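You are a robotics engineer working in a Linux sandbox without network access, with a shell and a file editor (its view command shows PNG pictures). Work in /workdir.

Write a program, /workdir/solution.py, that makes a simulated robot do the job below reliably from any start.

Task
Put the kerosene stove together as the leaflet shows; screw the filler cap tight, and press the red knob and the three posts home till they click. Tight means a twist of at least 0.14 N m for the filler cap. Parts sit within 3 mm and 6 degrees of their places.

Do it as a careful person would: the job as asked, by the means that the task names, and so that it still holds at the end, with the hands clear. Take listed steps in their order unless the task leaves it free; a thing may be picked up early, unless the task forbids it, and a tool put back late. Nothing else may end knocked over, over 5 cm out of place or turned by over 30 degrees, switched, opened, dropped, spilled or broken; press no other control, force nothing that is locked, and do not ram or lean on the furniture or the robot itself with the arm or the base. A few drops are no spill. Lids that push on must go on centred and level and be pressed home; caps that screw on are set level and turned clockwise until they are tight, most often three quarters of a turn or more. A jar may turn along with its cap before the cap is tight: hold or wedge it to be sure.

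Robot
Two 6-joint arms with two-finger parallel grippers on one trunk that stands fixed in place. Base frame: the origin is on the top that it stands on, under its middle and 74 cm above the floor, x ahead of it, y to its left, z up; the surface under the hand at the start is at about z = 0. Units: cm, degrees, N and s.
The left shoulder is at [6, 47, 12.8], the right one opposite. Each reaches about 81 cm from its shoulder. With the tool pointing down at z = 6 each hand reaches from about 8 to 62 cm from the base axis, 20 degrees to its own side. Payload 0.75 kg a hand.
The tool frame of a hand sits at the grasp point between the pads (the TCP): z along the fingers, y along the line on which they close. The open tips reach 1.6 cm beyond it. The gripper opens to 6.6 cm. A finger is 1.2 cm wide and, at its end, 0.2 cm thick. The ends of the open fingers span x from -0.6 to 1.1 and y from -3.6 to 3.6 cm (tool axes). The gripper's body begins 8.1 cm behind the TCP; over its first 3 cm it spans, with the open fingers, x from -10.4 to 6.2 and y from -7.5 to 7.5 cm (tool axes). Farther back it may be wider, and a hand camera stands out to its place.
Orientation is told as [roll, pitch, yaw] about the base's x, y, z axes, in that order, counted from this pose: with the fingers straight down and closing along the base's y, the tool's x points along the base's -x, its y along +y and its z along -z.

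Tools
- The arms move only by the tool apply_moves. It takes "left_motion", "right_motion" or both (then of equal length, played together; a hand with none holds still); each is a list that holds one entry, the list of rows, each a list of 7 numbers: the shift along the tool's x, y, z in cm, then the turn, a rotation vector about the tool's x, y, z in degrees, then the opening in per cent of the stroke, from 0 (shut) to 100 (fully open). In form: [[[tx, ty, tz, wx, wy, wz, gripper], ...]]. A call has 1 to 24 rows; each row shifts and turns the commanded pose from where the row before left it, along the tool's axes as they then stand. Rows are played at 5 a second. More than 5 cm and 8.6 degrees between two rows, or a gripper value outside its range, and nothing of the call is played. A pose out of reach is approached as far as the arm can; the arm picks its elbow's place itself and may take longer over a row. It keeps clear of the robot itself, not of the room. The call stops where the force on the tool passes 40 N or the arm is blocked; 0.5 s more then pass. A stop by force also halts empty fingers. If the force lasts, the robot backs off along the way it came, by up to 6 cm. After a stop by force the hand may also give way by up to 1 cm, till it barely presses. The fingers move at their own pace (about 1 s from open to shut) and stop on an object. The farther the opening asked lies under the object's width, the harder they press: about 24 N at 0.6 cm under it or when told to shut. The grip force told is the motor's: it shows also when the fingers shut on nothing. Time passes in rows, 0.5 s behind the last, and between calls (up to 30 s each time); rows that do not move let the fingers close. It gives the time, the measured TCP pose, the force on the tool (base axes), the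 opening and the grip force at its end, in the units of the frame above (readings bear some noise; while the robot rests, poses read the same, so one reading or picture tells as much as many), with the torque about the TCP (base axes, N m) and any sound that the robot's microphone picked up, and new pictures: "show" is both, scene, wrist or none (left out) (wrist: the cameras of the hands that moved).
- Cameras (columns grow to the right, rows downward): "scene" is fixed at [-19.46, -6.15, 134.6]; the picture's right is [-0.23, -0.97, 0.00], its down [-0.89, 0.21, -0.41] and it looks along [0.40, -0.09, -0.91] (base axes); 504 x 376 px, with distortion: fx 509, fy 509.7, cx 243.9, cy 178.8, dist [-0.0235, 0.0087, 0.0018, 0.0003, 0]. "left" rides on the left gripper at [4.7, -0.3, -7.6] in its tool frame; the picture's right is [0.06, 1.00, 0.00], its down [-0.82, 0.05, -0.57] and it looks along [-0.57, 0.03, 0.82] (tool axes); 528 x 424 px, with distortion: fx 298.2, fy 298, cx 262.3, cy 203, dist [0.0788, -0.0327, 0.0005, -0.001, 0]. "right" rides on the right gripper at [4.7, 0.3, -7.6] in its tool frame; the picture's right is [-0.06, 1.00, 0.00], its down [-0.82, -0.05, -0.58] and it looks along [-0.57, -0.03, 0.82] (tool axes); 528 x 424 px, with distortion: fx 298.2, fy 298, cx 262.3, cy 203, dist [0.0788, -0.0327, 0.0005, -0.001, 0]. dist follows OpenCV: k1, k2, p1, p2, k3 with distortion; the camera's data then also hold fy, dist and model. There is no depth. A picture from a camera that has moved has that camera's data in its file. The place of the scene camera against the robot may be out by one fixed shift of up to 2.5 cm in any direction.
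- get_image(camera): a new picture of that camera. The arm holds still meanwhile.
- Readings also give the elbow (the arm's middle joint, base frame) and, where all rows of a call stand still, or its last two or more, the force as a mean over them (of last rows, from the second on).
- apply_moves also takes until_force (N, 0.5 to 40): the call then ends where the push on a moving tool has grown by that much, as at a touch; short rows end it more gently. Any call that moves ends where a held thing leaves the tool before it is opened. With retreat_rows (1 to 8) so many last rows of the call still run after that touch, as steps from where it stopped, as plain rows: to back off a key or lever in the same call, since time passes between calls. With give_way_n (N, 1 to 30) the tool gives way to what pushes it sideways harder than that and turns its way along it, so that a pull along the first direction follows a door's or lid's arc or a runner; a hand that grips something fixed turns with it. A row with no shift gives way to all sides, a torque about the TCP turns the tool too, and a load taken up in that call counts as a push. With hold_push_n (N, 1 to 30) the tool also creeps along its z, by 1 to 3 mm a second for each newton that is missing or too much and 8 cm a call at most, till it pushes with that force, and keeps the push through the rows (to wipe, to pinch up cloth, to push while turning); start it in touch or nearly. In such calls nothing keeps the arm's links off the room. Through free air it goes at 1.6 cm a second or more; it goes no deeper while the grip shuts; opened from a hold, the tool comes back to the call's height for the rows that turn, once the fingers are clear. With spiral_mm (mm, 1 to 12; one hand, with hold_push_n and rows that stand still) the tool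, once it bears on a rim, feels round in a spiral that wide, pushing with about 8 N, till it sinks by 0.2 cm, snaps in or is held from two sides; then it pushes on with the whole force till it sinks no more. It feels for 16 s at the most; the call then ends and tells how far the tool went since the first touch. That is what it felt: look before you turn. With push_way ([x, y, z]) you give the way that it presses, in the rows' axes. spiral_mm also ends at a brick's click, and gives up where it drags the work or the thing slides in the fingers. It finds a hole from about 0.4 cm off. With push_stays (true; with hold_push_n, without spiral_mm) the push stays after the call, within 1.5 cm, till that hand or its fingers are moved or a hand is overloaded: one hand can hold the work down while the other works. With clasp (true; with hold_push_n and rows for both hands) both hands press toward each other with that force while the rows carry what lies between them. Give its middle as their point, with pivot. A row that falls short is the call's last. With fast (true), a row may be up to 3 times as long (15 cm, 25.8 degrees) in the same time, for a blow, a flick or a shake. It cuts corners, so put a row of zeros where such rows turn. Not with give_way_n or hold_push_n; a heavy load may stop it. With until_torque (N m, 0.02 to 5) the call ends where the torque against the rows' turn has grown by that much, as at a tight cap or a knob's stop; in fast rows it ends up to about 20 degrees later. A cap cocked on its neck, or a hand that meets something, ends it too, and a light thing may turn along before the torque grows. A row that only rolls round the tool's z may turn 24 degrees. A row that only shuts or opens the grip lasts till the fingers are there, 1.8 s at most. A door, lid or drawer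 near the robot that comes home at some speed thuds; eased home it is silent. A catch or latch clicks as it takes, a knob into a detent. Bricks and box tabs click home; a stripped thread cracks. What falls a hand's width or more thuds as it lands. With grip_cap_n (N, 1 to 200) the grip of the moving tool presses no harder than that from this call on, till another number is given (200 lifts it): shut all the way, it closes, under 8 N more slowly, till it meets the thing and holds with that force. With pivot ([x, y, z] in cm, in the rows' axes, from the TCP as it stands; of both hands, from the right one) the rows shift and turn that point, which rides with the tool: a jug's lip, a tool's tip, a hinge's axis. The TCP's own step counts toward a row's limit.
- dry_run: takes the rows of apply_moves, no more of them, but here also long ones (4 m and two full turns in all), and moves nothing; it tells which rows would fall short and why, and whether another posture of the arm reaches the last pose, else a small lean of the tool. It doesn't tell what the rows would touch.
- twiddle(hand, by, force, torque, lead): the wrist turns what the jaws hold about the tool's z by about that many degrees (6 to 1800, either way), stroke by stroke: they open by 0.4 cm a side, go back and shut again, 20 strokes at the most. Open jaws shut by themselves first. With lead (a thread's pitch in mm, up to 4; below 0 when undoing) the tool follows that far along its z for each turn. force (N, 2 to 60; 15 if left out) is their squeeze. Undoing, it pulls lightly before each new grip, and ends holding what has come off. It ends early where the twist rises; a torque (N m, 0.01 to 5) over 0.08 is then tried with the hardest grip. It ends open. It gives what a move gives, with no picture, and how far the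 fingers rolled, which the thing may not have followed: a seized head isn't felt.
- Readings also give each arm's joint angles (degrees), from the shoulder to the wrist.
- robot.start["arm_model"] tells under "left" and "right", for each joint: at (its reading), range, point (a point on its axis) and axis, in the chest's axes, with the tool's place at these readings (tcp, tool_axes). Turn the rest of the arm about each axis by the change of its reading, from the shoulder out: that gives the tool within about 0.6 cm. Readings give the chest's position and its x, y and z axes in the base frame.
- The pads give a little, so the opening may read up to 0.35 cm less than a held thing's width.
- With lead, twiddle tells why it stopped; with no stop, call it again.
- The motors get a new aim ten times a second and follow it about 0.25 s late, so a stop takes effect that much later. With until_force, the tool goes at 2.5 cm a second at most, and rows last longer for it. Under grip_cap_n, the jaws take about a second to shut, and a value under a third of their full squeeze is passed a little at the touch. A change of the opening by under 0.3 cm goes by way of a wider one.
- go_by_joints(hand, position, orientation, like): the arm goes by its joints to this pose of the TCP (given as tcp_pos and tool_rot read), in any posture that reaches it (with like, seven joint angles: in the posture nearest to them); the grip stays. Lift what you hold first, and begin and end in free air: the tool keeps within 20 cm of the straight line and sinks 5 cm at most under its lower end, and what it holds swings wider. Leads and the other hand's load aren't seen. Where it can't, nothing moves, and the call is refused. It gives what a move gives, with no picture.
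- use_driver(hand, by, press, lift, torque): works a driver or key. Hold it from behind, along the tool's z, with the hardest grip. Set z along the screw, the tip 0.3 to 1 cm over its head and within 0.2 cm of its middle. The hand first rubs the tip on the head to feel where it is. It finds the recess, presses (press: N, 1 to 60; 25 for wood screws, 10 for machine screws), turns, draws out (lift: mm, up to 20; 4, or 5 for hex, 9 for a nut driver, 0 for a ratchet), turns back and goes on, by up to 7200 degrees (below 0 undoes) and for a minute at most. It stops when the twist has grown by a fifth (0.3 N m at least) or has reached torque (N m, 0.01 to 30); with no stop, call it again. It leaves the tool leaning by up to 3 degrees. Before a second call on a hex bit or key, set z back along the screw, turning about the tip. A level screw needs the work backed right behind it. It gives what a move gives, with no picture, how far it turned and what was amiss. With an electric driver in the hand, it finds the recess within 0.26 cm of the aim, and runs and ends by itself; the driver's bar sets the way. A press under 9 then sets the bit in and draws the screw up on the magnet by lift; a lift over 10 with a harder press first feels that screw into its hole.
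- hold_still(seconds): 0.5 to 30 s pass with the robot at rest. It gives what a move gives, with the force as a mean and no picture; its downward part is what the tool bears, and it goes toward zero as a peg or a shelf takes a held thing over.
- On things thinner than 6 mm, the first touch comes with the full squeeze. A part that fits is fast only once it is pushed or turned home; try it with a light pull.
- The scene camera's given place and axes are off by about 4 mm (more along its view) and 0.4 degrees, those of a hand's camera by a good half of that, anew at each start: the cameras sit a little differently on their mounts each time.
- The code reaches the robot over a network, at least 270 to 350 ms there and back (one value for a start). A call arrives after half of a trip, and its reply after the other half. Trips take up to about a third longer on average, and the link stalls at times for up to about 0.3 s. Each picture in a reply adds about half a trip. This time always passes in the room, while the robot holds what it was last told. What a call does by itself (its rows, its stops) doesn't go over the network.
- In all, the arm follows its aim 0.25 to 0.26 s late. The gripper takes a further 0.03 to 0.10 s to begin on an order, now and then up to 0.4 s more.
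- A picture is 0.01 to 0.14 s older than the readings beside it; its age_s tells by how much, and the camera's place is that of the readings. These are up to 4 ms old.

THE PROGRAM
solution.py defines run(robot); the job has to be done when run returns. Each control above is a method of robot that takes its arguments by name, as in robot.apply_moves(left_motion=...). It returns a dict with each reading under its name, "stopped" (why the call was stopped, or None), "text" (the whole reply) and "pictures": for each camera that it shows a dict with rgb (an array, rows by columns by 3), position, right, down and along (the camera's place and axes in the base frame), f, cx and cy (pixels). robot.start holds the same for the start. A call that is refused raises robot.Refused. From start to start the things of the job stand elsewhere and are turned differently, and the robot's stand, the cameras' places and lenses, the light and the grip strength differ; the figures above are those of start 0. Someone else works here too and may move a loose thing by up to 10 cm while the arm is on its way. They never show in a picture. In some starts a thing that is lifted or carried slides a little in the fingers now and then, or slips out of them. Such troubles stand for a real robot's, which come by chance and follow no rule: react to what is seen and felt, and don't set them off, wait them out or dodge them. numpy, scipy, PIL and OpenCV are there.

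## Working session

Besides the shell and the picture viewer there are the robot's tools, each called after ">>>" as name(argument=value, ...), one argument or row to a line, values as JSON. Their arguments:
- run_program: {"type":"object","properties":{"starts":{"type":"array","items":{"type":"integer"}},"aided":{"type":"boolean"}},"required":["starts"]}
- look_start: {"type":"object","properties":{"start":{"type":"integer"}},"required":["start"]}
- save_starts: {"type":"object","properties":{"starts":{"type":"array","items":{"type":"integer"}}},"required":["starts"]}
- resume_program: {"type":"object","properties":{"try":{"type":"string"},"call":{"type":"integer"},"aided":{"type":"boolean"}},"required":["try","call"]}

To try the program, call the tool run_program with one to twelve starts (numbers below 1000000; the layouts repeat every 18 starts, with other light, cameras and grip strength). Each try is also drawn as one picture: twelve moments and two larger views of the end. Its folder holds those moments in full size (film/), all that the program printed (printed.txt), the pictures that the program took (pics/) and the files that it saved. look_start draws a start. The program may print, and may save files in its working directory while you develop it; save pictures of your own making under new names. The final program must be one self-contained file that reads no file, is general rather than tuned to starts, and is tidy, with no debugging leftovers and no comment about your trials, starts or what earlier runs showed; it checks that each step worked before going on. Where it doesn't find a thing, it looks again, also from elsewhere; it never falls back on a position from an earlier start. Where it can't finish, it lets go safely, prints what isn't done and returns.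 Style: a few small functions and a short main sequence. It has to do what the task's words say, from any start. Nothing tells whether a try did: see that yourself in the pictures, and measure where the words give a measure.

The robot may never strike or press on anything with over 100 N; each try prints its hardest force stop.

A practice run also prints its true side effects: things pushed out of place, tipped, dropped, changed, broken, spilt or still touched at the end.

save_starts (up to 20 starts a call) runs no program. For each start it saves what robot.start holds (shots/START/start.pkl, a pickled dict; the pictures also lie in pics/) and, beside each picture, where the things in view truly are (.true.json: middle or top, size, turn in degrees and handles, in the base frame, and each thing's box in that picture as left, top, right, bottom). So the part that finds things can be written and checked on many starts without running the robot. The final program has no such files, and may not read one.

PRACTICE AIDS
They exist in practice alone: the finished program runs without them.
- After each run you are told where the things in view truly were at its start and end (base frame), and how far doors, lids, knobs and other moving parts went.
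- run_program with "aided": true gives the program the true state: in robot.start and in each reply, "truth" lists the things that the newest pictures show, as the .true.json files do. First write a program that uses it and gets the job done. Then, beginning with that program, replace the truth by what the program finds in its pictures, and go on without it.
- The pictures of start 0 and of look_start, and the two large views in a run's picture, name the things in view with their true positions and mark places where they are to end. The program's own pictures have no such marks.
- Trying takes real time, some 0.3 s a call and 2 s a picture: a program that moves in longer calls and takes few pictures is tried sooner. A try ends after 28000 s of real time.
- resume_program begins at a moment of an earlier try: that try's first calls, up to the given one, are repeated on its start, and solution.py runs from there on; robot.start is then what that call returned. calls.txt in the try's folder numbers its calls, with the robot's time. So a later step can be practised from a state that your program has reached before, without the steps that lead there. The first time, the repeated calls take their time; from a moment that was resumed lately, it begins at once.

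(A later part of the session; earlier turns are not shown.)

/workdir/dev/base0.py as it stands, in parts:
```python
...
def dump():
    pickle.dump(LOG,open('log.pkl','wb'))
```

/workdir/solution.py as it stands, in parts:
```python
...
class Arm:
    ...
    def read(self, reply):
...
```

```bash
cd /workdir && awk '/^\[(72[0-9]|73[0-9]|74[0-4]) /' runs/046_start162/log.txt | cut -c1-200; python3 dev/ins.py '046*' post x | head -80
```

```text
[720 1456]    play 1 miss [ 0.03 -0.01  0.04 -0.04  0.02  0.13] cm [-0.01 -0.02 -0.01] w 1.08 F [-0.7, -0.7, -0.8]
[720 1456] trim [0.02 0.04 0.01] tilt [-0.28 -0.23] z 1.55
[721 1458]    play 3 miss [ 0.08 -0.24 -0.41 -0.04  0.52  0.03] cm [0.03 0.05 0.36] w 1.08 F [-1.7, -2.3, 7.3]
[721 1458] lower 0.65 0.0 rel [ 0.05  0.07  1.01 -0.12 -0.43 -0.29] F [-1.7, -2.3, 7.3] w 1.08
[721 1458] TROUBLE the post has caught on a rim
[722 1460]    play 5 miss [-0.11  0.06  0.02  0.44  0.03 -0.36] cm [-0.06 -0.04 -0.11] w 1.08 F [0.1, -0.2, -3.5]
[725 1468]    play 26 miss [-0.12  0.03 -0.23  0.31 -0.16 -0.12] cm [-0.03  0.15  0.03] w 1.08 F [1.4, 2.7, -1.6]
[726 1469] load 0.58 124 [-0.03 -0.01  0.01 -0.2  -0.12 -0.  ] kept 0.58 slid 0.59
[727 1471]    play 2 miss [-0.09  0.24 -0.19 -0.3  -0.57  0.22] cm [ 0.12  0.28 -0.03] w 1.08 F [1.1, 0.8, 1.7]
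[728 1472]    play 1 miss [ 0.1   0.3   0.03 -0.22 -0.7   0.47] cm [ 0.    0.22 -0.15] w 1.08 F [0.3, -0.2, 0.0]
[728 1472] set down 0.3 0.15 [0.3, -0.2, 0.0]
[729 1473]    play 1 miss [ 0.04  0.07 -0.14  0.03 -0.48 -0.03] cm [-0.02  0.25 -0.02] w 1.08 F [-1.6, 0.0, 2.7]
[729 1473] set down 0.0 -0.02 [-1.6, 0.0, 2.7]
[730 1474]    play 1 miss [ 0.14 -0.23 -0.38 -0.24  0.19 -0.39] cm [0.08 0.25 0.26] w 1.08 F [-2.9, -1.8, 13.6]
[730 1474] set down -0.3 -0.05 [-2.9, -1.8, 13.6]
[731 1476]    play 1 miss [-0.08  0.34 -0.04  0.01 -0.3   0.15] cm [ 0.01  0.07 -0.13] w 1.89 F [-0.8, -2.2, -1.9]
[732 1478]    play 2 miss [ 0.04 -0.16 -0.15  0.1  -0.36 -0.19] cm [-0.03  0.22  0.07] w 1.89 F [0.3, 0.0, -1.0]
[733 1479]    play 2 miss [-0.1  -0.36  0.21 -0.1  -0.26  0.07] cm [ 0.05 -0.04  0.03] w 6.6 F [0.4, -0.2, -2.4]
[733 1479] grasp post cost 1.09 lean 16.0 heading 46.1 [ 18.1  -29.72   0.  ]
[735 1487]    play 17 miss [-0.11 -0.49  0.24  0.31 -0.2  -0.51] cm [-0.08 -0.02  0.03] w 6.6 F [0.6, 2.5, 1.4]
[736 1488] found 0.47 143 [-0.11  0.06 -0.    0.02 -0.   -0.  ]
[736 1488] view 148 pre post 0.47
[737 1491]    play 2 miss [-0.03  0.06  0.35 -0.21 -0.47  0.04] cm [ 0.04 -0.05 -0.18] w 2.98 F [-0.2, 0.2, 1.7]
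[738 1493]    play 3 miss [ 0.39  0.4   0.01 -0.58 -0.22  0.79] cm [ 0.04  0.05 -0.11] w 2.98 F [0.3, 0.5, 2.5]
[738 1493] at grip [-0.02  0.01  0.13  0.35  0.08  0.02]
[739 1496] closed 1.08 30.4 off [-0.02  0.06  0.16  0.15  0.08  0.02]
[740 1498]    play 5 miss [-0.05 -0.3   0.26  0.4   0.08 -0.66] cm [-0.17 -0.08 -0.07] w 1.08 F [-0.3, 0.0, -2.6]
[743 1506]    play 30 miss [ 0.01 -0.1   0.19 -0.21  0.47  0.  ] cm [-0.04 -0.25 -0.04] w 1.08 F [-1.3, -3.2, -3.1]
[744 1508] load 0.6 183 [-0.06  0.01 -0.12  0.15  0.36  0.02] kept 0.6 slid 0.6
[744 1508] stove 0.54 909 [-0.03 -0.07  0.04 -0.01 -0.02  0.28]
[744 1508] view 149 post 0.54 909

start152 c613 L8.0  trim [-0.11, -0.11] | 0.06 0.08 1.02 F3.7 XX aught on a rim
start152 c624 L8.0  trim [-0.02, -0.05] | 0.09 0.02 0.69 F1.4 | 0.08 -0.01 0.04 F4.4 CHK 0.6 0.01 0.01 0.03
start152 c648 L16.0  trim [-0.01, 0.01] | -0.02 0.01 0.81 F1.8 | -0.05 -0.06 -0.04 F4.9 CHK 0.73 -0.03 0.04 0.11
start152 c675 L24.0  trim [-0.07, 0.06] | -0.09 -0.08 0.64 F0.4 | -0.10 0.00 0.22 F11.8 CHK 0.59 -0.02 0. 0.01
start153 c627 L8.0  trim [-0.01, -0.02] | 0.10 0.14 0.93 F4.7 XX aught on a rim
start153 c642 L8.0  trim [0.13, 0.09] | -0.04 0.07 0.89 F1.5 | -0.06 -0.03 -0.02 F4.2 CHK 0.45 -0.01 -0.02 0.02
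start153 c670 L16.0  trim [-0.02, -0.06] | 0.07 -0.07 0.84 F4.6 | 0.07 0.00 -0.00 F4.3 CHK 0.72 -0.02 -0.03 0.07
start153 c694 L24.0  trim [-0.0, -0.06] | 0.05 0.01 0.80 F1.6 | 0.09 -0.00 -0.03 F5.8 CHK 0.54 0.02 0.02 0.03
start154 c647 L8.0  trim [0.04, -0.08] | -0.04 -0.04 0.32 F1.2 | -0.10 0.09 -0.05 F5.7 CHK 0.58 -0.01 -0.01 0.04
start154 c674 L16.0  trim [-0.03, -0.06] | 0.12 -0.19 0.87 F8.1 XX aught on a rim
start154 c689 L16.0  trim [-0.18, -0.05] | 0.09 -0.08 0.92 F4.4 | -0.02 -0.06 -0.12 F6.7 CHK 0.6 -0.01 0.07 0.
start154 c712 L24.0  trim [0.03, -0.02] | 0.05 -0.02 0.73 F0.7 | 0.01 0.02 -0.05 F7.7 CHK 0.69 0.01 -0.01 -0.04
start155 c622 L8.0  trim [-0.01, 0.02] | 0.04 0.03 0.77 F2.4 | 0.08 0.09 -0.01 F7.9 CHK 0.57 -0.02 -0.02 0.05
start155 c649 L16.0  trim [0.04, -0.07] | 0.09 -0.12 0.93 F6.8 XX aught on a rim
start155 c663 L16.0  trim [0.04, 0.04] | 0.11 0.04 0.72 F1.6 | 0.03 0.05 0.03 F5.3 CHK 0.75 -0.03 -0.01 0.08
start155 c689 L24.0  trim [-0.02, -0.01] | 0.06 0.02 0.79 F2.3 | 0.05 0.05 0.02 F4.9 CHK 0.6 0.01 0.03 0.03
start156 c566 L8.0  trim [-0.01, -0.01] | 0.03 0.24 1.27 F11.0 XX aught on a rim
start156 c581 L8.0  trim [-0.01, -0.08] | 0.10 0.01 0.70 F0.9 | -0.16 -0.03 0.11 F8.0 CHK 0.69 -0.03 -0.09 0.09
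start156 c603 L8.0  trim [-0.0, -0.04] | 0.00 -0.08 0.72 F1.8 | -0.11 -0.01 0.00 F4.5 CHK 0.6 -0.02 0.13 0.04
start156 c624 L8.0  trim [0.02, -0.05] | 0.06 0.03 0.94 F5.5 XX aught on a rim
start156 c636 L8.0  trim [0.01, 0.04] | 0.08 0.01 0.71 F0.8 | -0.00 -0.03 0.01 F4.0 CHK 0.71 -0.01 -0.04 0.01
start157 c576 L8.0  trim [0.05, 0.02] | 0.01 -0.03 0.57 F1.7 | -0.05 0.01 -0.04 F7.4 CHK 0.57 -0.03 -0.03 0.05
start157 c599 L8.0  trim [0.02, 0.04] | 0.09 0.03 0.83 F0.6 | 0.00 0.00 0.02 F8.5 CHK 0.75 -0.02 0. 0.05
start157 c626 L16.0  trim [0.1, -0.07] | 0.04 0.04 0.70 F0.8 | -0.01 0.07 -0.01 F8.3 CHK 0.74 0.01 -0. -0.02
start158 c556 L8.0  trim [0.02, -0.04] | 0.04 0.05 0.80 F1.3 | -0.11 0.03 0.04 F6.4 CHK 0.6 -0.01 -0.03 0.03
start158 c578 L16.0  trim [0.0, 0.04] | -0.02 -0.02 0.71 F0.7 | -0.07 0.02 0.07 F4.8 CHK 0.74 -0.02 0.06 0.03
start158 c600 L24.0  trim [0.05, -0.01] | -0.04 -0.01 0.75 F1.5 | -0.01 0.04 0.07 F8.0 CHK 0.67 0.01 -0.02 -0.06
start159 c624 L8.0  trim [0.06, 0.09] | 0.00 0.01 0.73 F1.5 | -0.13 -0.11 -0.07 F6.5 CHK 0.58 -0.04 -0.11 0.01
start159 c651 L16.0  trim [-0.06, 0.12] | -0.05 0.01 0.80 F1.1 | -0.02 0.10 -0.05 F2.9 CHK 0.67 -0. 0.17 -0.01
start159 c677 L24.0  trim [0.03, 0.04] | -0.07 -0.01 0.75 F0.5 | -0.01 -0.02 0.17 F8.0 CHK 0.62 -0. -0.02 -0.06
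start160 c561 L8.0  trim [0.02, 0.05] | 0.03 0.01 0.79 F0.8 | -0.07 0.02 0.02 F10.0 CHK 0.7 -0.03 0.02 0.06
start160 c588 L8.0  trim [0.07, 0.09] | -0.01 -0.03 0.68 F0.6 | -0.06 -0.01 0.02 F6.9 CHK 0.67 0.01 0.01 -0.02
start160 c610 L16.0  trim [0.02, 0.01] | 0.02 0.02 0.55 F0.8 | 0.03 0.02 -0.05 F9.3 CHK 0.66 0.02 0. -0.03
start161 c584 L8.0  trim [0.02, -0.03] | 0.20 0.09 0.89 F4.5 | 0.00 0.00 -0.00 F2.0 CHK 0.55 -0.02 -0.09 0.03
start161 c606 L16.0  trim [-0.04, -0.03] | 0.01 -0.08 0.83 F3.7 | 0.05 0.04 -0.04 F3.1 CHK 0.67 -0.02 0.09 0.04
start161 c634 L24.0  trim [0.05, -0.07] | 0.03 -0.02 0.58 F0.6 | -0.03 0.02 0.04 F7.1 CHK 0.59 -0. -0.02 -0.05
start162 c599 L8.0  trim [0.02, 0.0] | 0.12 0.13 0.98 F1.4 | 0.12 0.03 0.00 F4.3 CHK 0.65 -0.03 -0.04 0.03
start162 c625 L16.0  trim [0.01, 0.01] | 0.08 -0.19 0.98 F7.7 XX aught on a rim
start162 c636 L16.0  trim [-0.01, -0.05] | 0.07 0.02 0.68 F0.9 | -0.02 0.03 -0.04 F8.2 CHK 0.72 -0.03 0.02 0.05
start162 c658 L24.0  trim [-0.02, -0.03] | 0.13 0.05 0.97 F7.6 XX aught on a rim
start162 c673 L24.0  trim [-0.07, 0.0] | 0.12 0.07 0.96 F7.9 XX aught on a rim
start162 c683 L24.0  trim [0.02, 0.01] | 0.25 0.09 1.08 F10.0 XX aught on a rim
start162 c696 L24.0  trim [0.05, -0.0] | 0.13 0.11 1.02 F8.8 XX aught on a rim
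start162 c708 L24.0  trim [0.01, 0.05] | 0.15 0.14 0.95 F7.0 XX aught on a rim
start162 c721 L24.0  trim [0.02, 0.04] | 0.05 0.07 1.01 F7.3 XX aught on a rim
start162 c754 L16.0  trim [0.04, -0.0] | 0.07 0.02 0.66 F2.3 | 0.02 -0.06 -0.04 F8.8 CHK 0.7 0. 0.01 0.02
start163 c629 L8.0  trim [0.02, 0.03] | -0.01 0.05 0.74 F1.6 | 0.00 0.04 0.06 F6.8 CHK 0.64 -0.02 -0. 0.11
start163 c650 L8.0  trim [-0.01, -0.02] | 0.04 0.01 0.75 F2.4 | 0.01 0.01 -0.19 F3.7 CHK 0.54 -0.02 0.01 0.05
start163 c674 L8.0  trim [0.05, 0.01] | 0.05 -0.02 0.71 F1.5 | -0.06 -0.07 0.01 F4.4 CHK 0.7 0.01 -0.03 -0.01
```

```bash
cd /workdir && sed -n 828,1213p solution.py; ls src; for f in src/*.py; do echo -n "$f: "; tail -c 3 $f | xxd -p; done
```

```text
def in_rows(path, pace=1.0):
    """Cuts a way through joint angles into steps of even length, a row for each."""
    rows = np.r_[0, np.cumsum(norm(np.diff(path, axis=0) / (4.5, 4.5, 6, 8, 7, 8), axis=1))] / pace
    even = np.linspace(0, rows[-1], int(rows[-1]) + 3)[1:]
    return list(np.transpose([np.interp(even, rows, angles) for angles in np.transpose(path)]))


def high_way(arm, goal, lift):
    """The way on which the shoulder lifts the arm by so many degrees over what stands between."""
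    way = np.linspace(0, 1, 201)
    path = arm.q + np.outer(1 - np.cos(np.pi * np.clip(1.25 * way - 0.125, 0, 1)), goal - arm.q) / 2
    path[:, 1] = np.maximum(path[:, 1] - lift * np.minimum(np.minimum(way, 1 - way) / 0.25, 1), LEAN_BACK)
    return in_rows(path)


def low_way(arm, goal, obstacles):
    """The way on which a load goes gently, level and no higher than it has to, so that it would not fall far."""
    def level(q, z):
        return arm.solve(upright(arm.tool(q) @ arm.held, z) @ inv(arm.held), q)

    def least_lift(q):
        gaps = np.array([leeway(arm, q, obstacles - (0, 0, lift)) for lift in range(0, 20, 2)])
        return 2 * np.argmax(gaps > min(2, gaps.max() - 0.5))
    steps, ends = np.linspace(arm.q, goal, 25), [(arm.tool(q) @ arm.held)[2, 3] for q in (arm.q, goal)]
    needs = [ends[0], *(min(ends) + least_lift(level(q, min(ends))) for q in steps), ends[1]]
    heights = np.minimum(np.maximum.accumulate(needs), np.maximum.accumulate(needs[::-1])[::-1])
    return in_rows([arm.q, *map(level, steps, heights[1:]), goal], 0.6)


def routes(job, arm, goal):
    """Clear ways to a goal of the joints, the best first."""
    obstacles, options = job.obstacles(), []
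    ways = [(lift / 30, high_way(arm, goal, lift)) for lift in range(0, 43, 6)]
    if arm.load and stands(arm.load_pose()) and tilt(arm.tool(goal) @ arm.held) < 5:
        with suppress(OutOfReach):
            ways.append((-np.inf, low_way(arm, goal, obstacles)))
    for cost, path in ways:
        gaps = np.array([leeway(arm, q, obstacles) for q in path])
        if gaps.min() > min(gaps[0] - 0.01, gaps[-1] - 0.01, 0.3):
            low = sum(max(20 - arm.tool(q)[2, 3], 0) for q in path) * (not arm.load)
            options.append((cost + np.exp(-gaps).sum() + low / 30, path))
    return [path for _, path in sorted(options, key=lambda option: option[0])]


def travel(job, arm, goal, beyond=()):
    """Goes to a goal of the joints, if the robot can get there and go on through the angles beyond."""
    if arm.adrift:
        arm.settle()
    for path in routes(job, arm, goal)[:3] if clearance(arm, goal, arm.opening, job.obstacles()) > 0 else ():
        if arm.allows(path + list(beyond)):
            arm.play(path)
            arm.learn_sag(goal)
            return True
    return False


def go(job, arm, goal):
    if not travel(job, arm, goal):
        raise Trouble("there is no clear way")


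# ---------------------------------------------------------------- finding things

CLEAR, SURE = 0.27, 0.42    # the least score of a fit that is believed, and of one that needs no second thought
FREE = (1.5, 1.5, 1.5, 4, 4, 4)
LOOKOUTS = ([(waist, -3, 83, 0, 121, 0) for waist in (-20, 0, 20, 40, 60, 80)]
            + [(waist, 23, 52, 0, 111, 0) for waist in (75, 60, 45, 20, -10)])
STANDPOINTS = [(30, -40, -10, 0), (27, 10, -15, -15), (30, 30, 20, 15), (26, 0, 0, 10),
               (27, 80, 0, -18), (26, 60, 25, 0), (26, -30, 25, 0), (27, -75, 5, 18)]
TABLE = np.stack(np.meshgrid(np.arange(6, 62, 0.5), np.arange(-76, 36, 0.5), [0], indexing="ij"), -1)[:, :, 0]


def camera_at(arm, target, distance, azimuth, lean, roll=0.0):
    """The tool's pose that shows a point just beyond the fingertips. Azimuth 0 leans to the shoulder."""
    x, y = np.subtract(target[:2], arm.points[0, :2])
    T = pose(*target, rz=np.degrees(np.arctan2(y, x)) + azimuth) @ pose(ry=-lean) @ pose(rx=roll) @ DOWN
    return T @ pose(*(distance * np.array([0.42, 0, -0.91]) - (4.7, 0, -7.6)))


def go_and_look(job, arm, target, *standpoint):
    """A picture of a point, from a standpoint that leaves the hand room to spare."""
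    goal = arm.solve(camera_at(arm, target, *standpoint))
    if clearance(arm, goal, arm.opening, job.obstacles()) < 3:
        raise Trouble("there is no room to look")
    go(job, arm, goal)
    return arm.look()


def adjust(arm, thing, sightings):
    """Finds the arm's errors, and the pose of a thing, that best explain the sightings. Returns what is left over."""
    scale = np.r_[[1.5] * 6, [0.3] * 3, [2.0] * 3, 3, 3, 10]
    floor = np.diag(np.square([0.03, 0.03, 0.05, 0.12, 0.12, 0.12]))
    roots = [np.linalg.cholesky(inv(inv(weight + 1e-3 * np.eye(6)) + floor)).T for _, _, weight in sightings]

    def place(x):
        return thing.pose @ pose(x[12], x[13], rz=x[14])

    def misses(y):
        x = y * scale
        seen = [root @ between(arm.hand(q, x[:12]) @ arm.camera_mount @ T, place(x))
                for (q, T, _), root in zip(sightings, roots)]
        return np.r_[np.ravel(seen), y]
    found = least_squares(misses, np.r_[arm.errors, 0, 0, 0] / scale, loss="soft_l1", f_scale=2)
    arm.errors, thing.pose = found.x[:12] * scale[:12], place(found.x * scale)
    return np.sqrt(np.mean(found.fun[:-15] ** 2))


def calibrate(job, arm, thing):
    """Looks at a thing from several sides to learn how it faces, and how far the arm truly is from its readings."""
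    shape, known, sightings, misses = job.shapes()[thing], thing.pose, [], 0
    for standpoint in STANDPOINTS:
        with suppress(Trouble):
            go(job, arm, arm.solve(camera_at(arm, apply(thing.pose, (0, 0, 5)), *standpoint)))
            view = arm.look()
            found = search([view], shape, thing.pose, 6 if len(sightings) < 2 else 3, (-6, -2, 2, 6), spread=FREE)
            found = fit([view], shape, found.pose, FREE, reaches=(10, 8, 6, 4, 3, 2, 1.5, 1, 1))
            found = max((fit([view], shape, found.pose @ turn, FREE)
                         for turn in around(0, range(0, 360, 60))), key=score_of)
            if found.score > 0.4:
                thing.pose = thing.pose if sightings else upright(found.pose, 0)
                sightings.append((view.q, inv(view.pose) @ found.pose, found.weight))
                misses = adjust(arm, thing, sightings)
    if misses > 1.5 or len(sightings) < (6 if arm is job.right else 2):
        arm.errors, thing.pose, thing.lost = np.zeros(12), known, True
        raise Trouble(f"the {thing.name} has moved or was not seen clearly")
    if arm is job.left:
        arm.base, thing.pose = known @ inv(thing.pose), known
    arm.calibrated = True


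def chart(views, shape, rest=np.eye(4)):
    """How well the edges in the views bear out a shape that rests on each spot of the table."""
    def score(tile):
        middle = tile.mean((0, 1))
        seeing = [view for view in views if view.share(tile[::9, ::9]) > 0]
        shifts = (tile - middle).reshape(-1, 3)
        return support(seeing, shape, pose(*middle) @ rest, shifts, pitch=1).reshape(tile.shape[:2])
    return np.block([[score(tile) for tile in np.split(strip, 8, axis=1)] for strip in np.split(TABLE, 4)])


def tint_chart(views, shape, rest, ground):
    """How far the axis of a slim shape stands out by its hue, where it rests on each spot of the ground."""
    axis = ground[:, :, None] + apply(rest, np.outer(np.linspace(0.05, 0.95, 9), (0, 0, shape.size()[1])))
    tint, count = np.sum([(view.tints[v, u] * shown, shown)
                          for view in views for v, u, shown in [view.lookup(view.pixels(axis))]], 0)
    return (tint / (count + 0.7)).mean(-1)


def peaks(scores, count):
    """The row and column of the best spots of a chart."""
    for _ in range(count):
        best = np.unravel_index(np.argmax(scores), scores.shape)
        scores = np.where(norm(TABLE - TABLE[best], axis=2) < 2.5, -1, scores)
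        yield best


def best_spot(scores):
    return pose(*TABLE[next(peaks(scores, 1))])


def best_fit(views, shape, guesses, radius=0.5, turns=(0,), others=(), spread=AT_REST):
    """The best fit near any of the guesses, each in the three views that show most of it."""
    best, least = None, 0.085
    for guess in guesses:
        seeing = sorted(views, key=lambda view: -view.share(apply(guess, shape.surface())))[:3]
        found, up = search(seeing, shape, guess, radius, turns, others, spread), shape.footing(guess)
        merit = found.score * support(views, shape, found.pose, np.zeros((1, 3)), others)[0]
        if merit > least:
            best, least = upright(found.pose @ up, (guess @ up)[2, 3]) @ inv(up), merit
    return best


def redness(views, points, percentile=50):
    """The ratio of red to green that the views show at some points."""
    colours = np.vstack([(0, 0, 0), *(view.rgb[v, u][shown]
                                      for view in views for v, u, shown in [view.lookup(view.pixels(points))])])
    return np.percentile((colours[:, 0] + 10) / (colours[:, 1] + 10), percentile)


def candidates(views, part, things, charts, rests, ground):
    """The likeliest poses on the charts of some rests, with bare wood round them, where no other thing stands."""
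    scores, (radius, top), wood = np.max(charts, 0), part.shape.size(), redness(views, TABLE[20:70:4, 30:170:4])
    for other, T in things:
        scores[norm((TABLE - T[:3, 3])[..., :2], axis=2) < min(other.size()[0], 9) + 0.8 * radius] = -1
    guesses = []
    for spot in peaks(scores, 3 if radius > 6 else 10):
        T = pose(*ground[spot]) @ rests[np.argmax([scores[spot] for scores in charts])]
        red = redness(views, apply(T, grid(0.9, 0.3) + (0, 0, top)), 90) > 1.3 * wood
        if redness(views, ground[spot] + rod(radius + 2, 0, 0).surface()) > 0.9 * wood and red == (part.name == "knob"):
            guesses.append(T)
    return guesses[:5]


def find(job, views, part, shape):
    """Searches the whole table for a part that stands upright."""
    bases = [(ARM_BASE, pose(*arm.points[0])) for arm in (job.right, job.left)]
    guesses = candidates(views, part, job.things(part) + bases, [chart(views, shape)], [np.eye(4)], TABLE)
    return best_fit(views, shape, guesses, turns=range(0, part.symmetry or 1, 5), others=job.things(part))


def find_rack(job, views):
    """Searches for the pattern in which the tubes and posts stand."""
    parts = [part for part in job.waiting() if part.hole is not None]
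    if not parts:
        return None
    shapes, options = {part.name: part.shape for part in parts}, []
    charts = {name: chart(views, shape, pose(z=0.5)) for name, shape in shapes.items()}
    for angle in range(0, 360, 3):
        steps = [np.rint(-2 * (pose(rz=angle) @ part.hole)[:2, 3]).astype(int) for part in parts]
        scores = sum(np.roll(charts[part.name], step, axis=(0, 1)) for part, step in zip(parts, steps))
        options.append((scores.max(), best_spot(scores) @ pose(rz=angle)))
    options.sort(key=lambda option: -option[0])
    return best_fit(views, job.full_rack(), [T for _, T in options[:4]])


def look_round(job, arm, offset):
    """Pictures of the whole table, from the lookouts shifted by some joint angles."""
    views = []
    for angles in LOOKOUTS:
        if travel(job, arm, np.add(angles, offset)):
            views.append(arm.look())
            if arm.load:
                views[-1].mask_shape(arm.load.shape, arm.load_pose())
    return views


def calibrate_on_tank(job, arm, views):
    sightings = (best_fit([view], TANK, [best_spot(chart([view], TANK))], 1, range(0, 360, 5), spread=FREE)
                 for view in sorted(views, key=lambda view: -view.share(grid(12, 2) + (33, -22, 5))))
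    job.tank.pose = next((T for T in sightings if T is not None), None)
    if job.tank.pose is None:
        raise Trouble("the tank was not found")
    calibrate(job, arm, job.tank)
    for view in views:
        view.pose = arm.hand(view.q) @ arm.camera_mount


def locate_all(job, views):
    """Checks each thing where it was, then searches for the others, the largest first."""
    shapes = job.shapes()
    for thing, shape in shapes.items():
        found = None if thing.pose is None else best_fit(views, shape, [thing.pose], 1.5, (-4, 0, 4))
        thing.pose, thing.lost = thing.pose if found is None else found, found is None
    for thing, shape in sorted(shapes.items(), key=lambda item: -item[1].size()[0]):
        if thing.lost:
            found = find_rack(job, views) if thing is job.rack else find(job, views, thing, shape)
            thing.pose, thing.lost = thing.pose if found is None else found, found is None


def survey(job):
    """Looks over the table, and again from elsewhere if a thing is missing. The first time, it calibrates the arm."""
    arm, views = job.right, []
    for offset in ((0, 0, 0, 0, 0, 0), (10, 0, 0, 0, -8, 0)):
        views += look_round(job, arm, offset)
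        if not arm.calibrated:
            calibrate_on_tank(job, arm, views)
        locate_all(job, views)
        if not any(thing.lost for thing in job.shapes()):
            break
    if not job.tank.lost:
        job.fence_in()
    return views


def cells(points):
    """The row and column of the table's spot under each point."""
    return tuple(np.clip(np.rint(2 * (points - TABLE[0, 0])[..., i]).astype(int), 0, TABLE.shape[i] - 1)
                 for i in (0, 1))


def relief(job, part):
    """How high the other things stand at each spot of the table."""
    points, heights = np.vstack([apply(T, shape.cloud()) for shape, T in job.things(part)]), np.zeros(TABLE.shape[:2])
    np.maximum.at(heights, cells(points), points[:, 2])
    return heights


def leanings(shape, T):
    """A shape at each lean from upright to lying, with its middle over the place of a pose."""
    radius, top = shape.size()
    count = int(1.3 * np.hypot(radius, top / 2)) + 2
    for lean in np.linspace(0, 90, count + 1):
        for way in np.linspace(0, 360, int(4 * count * np.sin(np.radians(lean))) + 1, endpoint=False):
            yield upright(T, 0) @ pose(0, 0, 0, *polar(lean, way)) @ pose(z=-top / 2)


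def resting(views, shape, spot, radius, heights):
    """The poses in which a shape could rest near a spot, on or close beside other things, the likeliest first."""
    cloud, level, options = np.vstack([shape.cloud(), shape.surface()]), grid(radius, 0.5), []
    for T, rests_on in product(leanings(shape, spot), (heights, cv2.erode(heights, np.ones((5, 5))))):
        points = apply(T, cloud[::len(cloud) // 250 + 1]) + level[:, None]
        ground = rests_on[cells(points)]
        shifts = np.c_[level[:, :2], (ground - points[..., 2]).max(1)]
        if 1 < tilt(T) < 89:
            shifts = shifts[(np.ptp(ground, axis=1) > 0.3) & (rests_on is heights)]
        if len(shifts):
            scores = support(views, shape, T, shifts, pitch=0.7)
            options.append((scores.max(), pose(*shifts[np.argmax(scores)]) @ T))
    return [T for _, T in sorted(options, key=lambda option: -option[0])]


def askew(views, shape, seat, others):
    """The poses in which a shape could have stuck on the way into its seat, the likeliest first."""
    shifts = np.vstack([grid(1.6, 0.4) + (0, 0, z) for z in np.arange(0, 2.1, 0.4)])
    return likeliest(views, shape, [seat @ pose(0, 0, 0, *angles) for angles in grid(24, 6)], shifts, others, 0.5)


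def buried(shape, T, heights):
    """Whether the middle of a shape would be inside another thing, whose edges it has then been fitted to."""
    middle = apply(T, (0, 0, shape.size()[1] / 2))
    return middle[2] < heights[cells(middle)] - 0.5


def look_about(job, part, target):
    """Pictures of a point from up to four sides."""
    views = []
    for distance, azimuth, lean in ((24, 0, 0), (24, -60, 20), (24, 60, 20), (24, 0, 25),
                                    (30, -25, 45), (30, 25, 45), (34, 0, 0)):
        with suppress(Trouble):
            if len(views) < 4:
                views.append(go_and_look(job, job.right, target, distance + part.shape.size()[0], azimuth, lean))
    return views


def examine(job, part, spot, radius):
    """Looks at a spot from several sides. Returns the best fit of a part that stands, leans or lies near it."""
    shape, others, heights, seat = part.shape, job.things(part), relief(job, part), job.tank.pose @ part.seat
    views = look_about(job, part, (*spot[:2, 3], heights[cells(spot[:3, 3] + grid(2, 0.5))].max()))
    if not views:
        return None
    guesses = resting(views, shape, spot, radius, heights)[:10]
    if norm((spot - seat)[:2, 3]) < radius:
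        guesses += [seat] + askew(views, shape, seat, others)[:6]
    fits = [fit(views, shape, T, FREE, others, reaches=(8, 6, 4, 3, 2, 1.5, 1, 1)) for T in guesses]
    fits = [found for found in fits if not (part.slim() and buried(shape, found.pose, heights))]
    if not fits:
        return None
    found, alike = max(fits, key=evidence).pose, around(0, range(0, part.symmetry or 1, 10))
    if lies(found) or part.may_flip():
        alike.append(shape.end_for_end())
    found = max((refit(views, shape, found @ turn, FREE, others) for turn in alike), key=firm_evidence)
    if lies(found.pose):
        found.pose = found.pose @ pose(rz=np.degrees(np.arctan2(-found.pose[2, 1], -found.pose[2, 0])))
    return found


def fallen_candidates(job, views, part, near):
    """Where a part may be after a fall near a point. A large one shows by its edges, a slim one by its hue."""
    rests = [np.eye(4)] + [part.shape.on_side(angle) for angle in np.arange(0, 180, min(70 / part.shape.size()[1], 15))]
    odds = within(TABLE, *job.area) / (1 + (norm(TABLE - near, axis=2) / 60) ** 2)
    if not part.slim():
        scores = np.max([chart(views, part.shape, rest) for rest in rests], 0)
        return [pose(*TABLE[spot]) for spot in peaks(scores * odds * (relief(job, part) < 3), 4)]
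    ground = TABLE + within(apply(inv(job.rack.pose), TABLE), CORNERS[0], CORNERS[2])[..., None] * (0, 0, CORNERS[0][2])
    things = [thing for thing in job.things(part) if thing[1] is not job.rack.pose]
    things += [(other.shape, job.rack.pose @ other.hole) for other in job.waiting(part) if other.hole is not None]
    charts = [odds * tint_chart(views, part.shape, rest, ground) for rest in rests]
    return candidates(views, part, things, charts, rests, ground)


def likely_spots(job, part):
    """Where to look for a part, and how far round: where it was, and then where a survey suggests."""
    before = part.pose
    yield before, 8
    views = survey(job)
    guesses = [] if part.lost else [part.pose]
    for guess in guesses + ([] if job.rack.pose is None else fallen_candidates(job, views, part, before[:3, 3])):
        yield guess @ part.shape.footing(guess), 2.5


def seek(job, part):
    """Finds a part that has slipped or been moved. Once that has failed, a fainter likeness will do for a large one."""
    part.pose = upright(part.pose, relief(job, part)[cells(part.pose[:3, 3])])
    for spot, radius in likely_spots(job, part):
        found = examine(job, part, spot, radius)
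        lenient = found is not None and not part.slim() and within(found.pose[:3, 3], *job.area)
        if found and found.score > SURE - 0.05 * part.misses * lenient:
            part.pose, part.lost = found.pose, False
            part.placed = not part.clicks and norm((part.pose - job.tank.pose @ part.seat)[:3, 3]) < 0.3
            return
    part.lost, part.misses = True, part.misses + 1
    raise Trouble(f"the {part.name} was not found")
# ---------------------------------------------------------------- picking

NEAR, FAR = 13, 58  # from the arm's base; beyond these a part may have to be brought into reach first
a_geometry.py
b_shapes.py
c_pictures.py
d_arm.py
e_parts.py
f_plan.py
g_find.py
h_handle.py
i_fit.py
z_notes.py
src/a_geometry.py: src/b_shapes.py: src/c_pictures.py: src/d_arm.py: src/e_parts.py: src/f_plan.py: src/g_find.py: src/h_handle.py: src/i_fit.py: src/z_notes.py: bash: xxd: command not found
bash: xxd: command not found
bash: xxd: command not found
bash: xxd: command not found
bash: xxd: command not found
bash: xxd: command not found
bash: xxd: command not found
bash: xxd: command not found
bash: xxd: command not found
bash: xxd: command not found
```

```bash
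cd /workdir && printf '\n\n' >> src/g_find.py && python3 build.py final && python3 - <<'E'
import ast
a=ast.dump(ast.parse(open('solution.py').read())); b=ast.dump(ast.parse(open('final_045.py').read()))
print('same code:',a==b)
E
diff solution.py final_045.py; cp solution.py final_047.py; md5sum solution.py; grep -nE "note|open\(|truth|print" solution.py
```

```text
same code: True
1211,1212d1210
< 
< 
5bddc5b04eef026bed0be696d5c6b1cc  solution.py
1717:        print(f"Stopped: {trouble}. Not fitted: {', '.join(part.name for part in to_do)}.")
```

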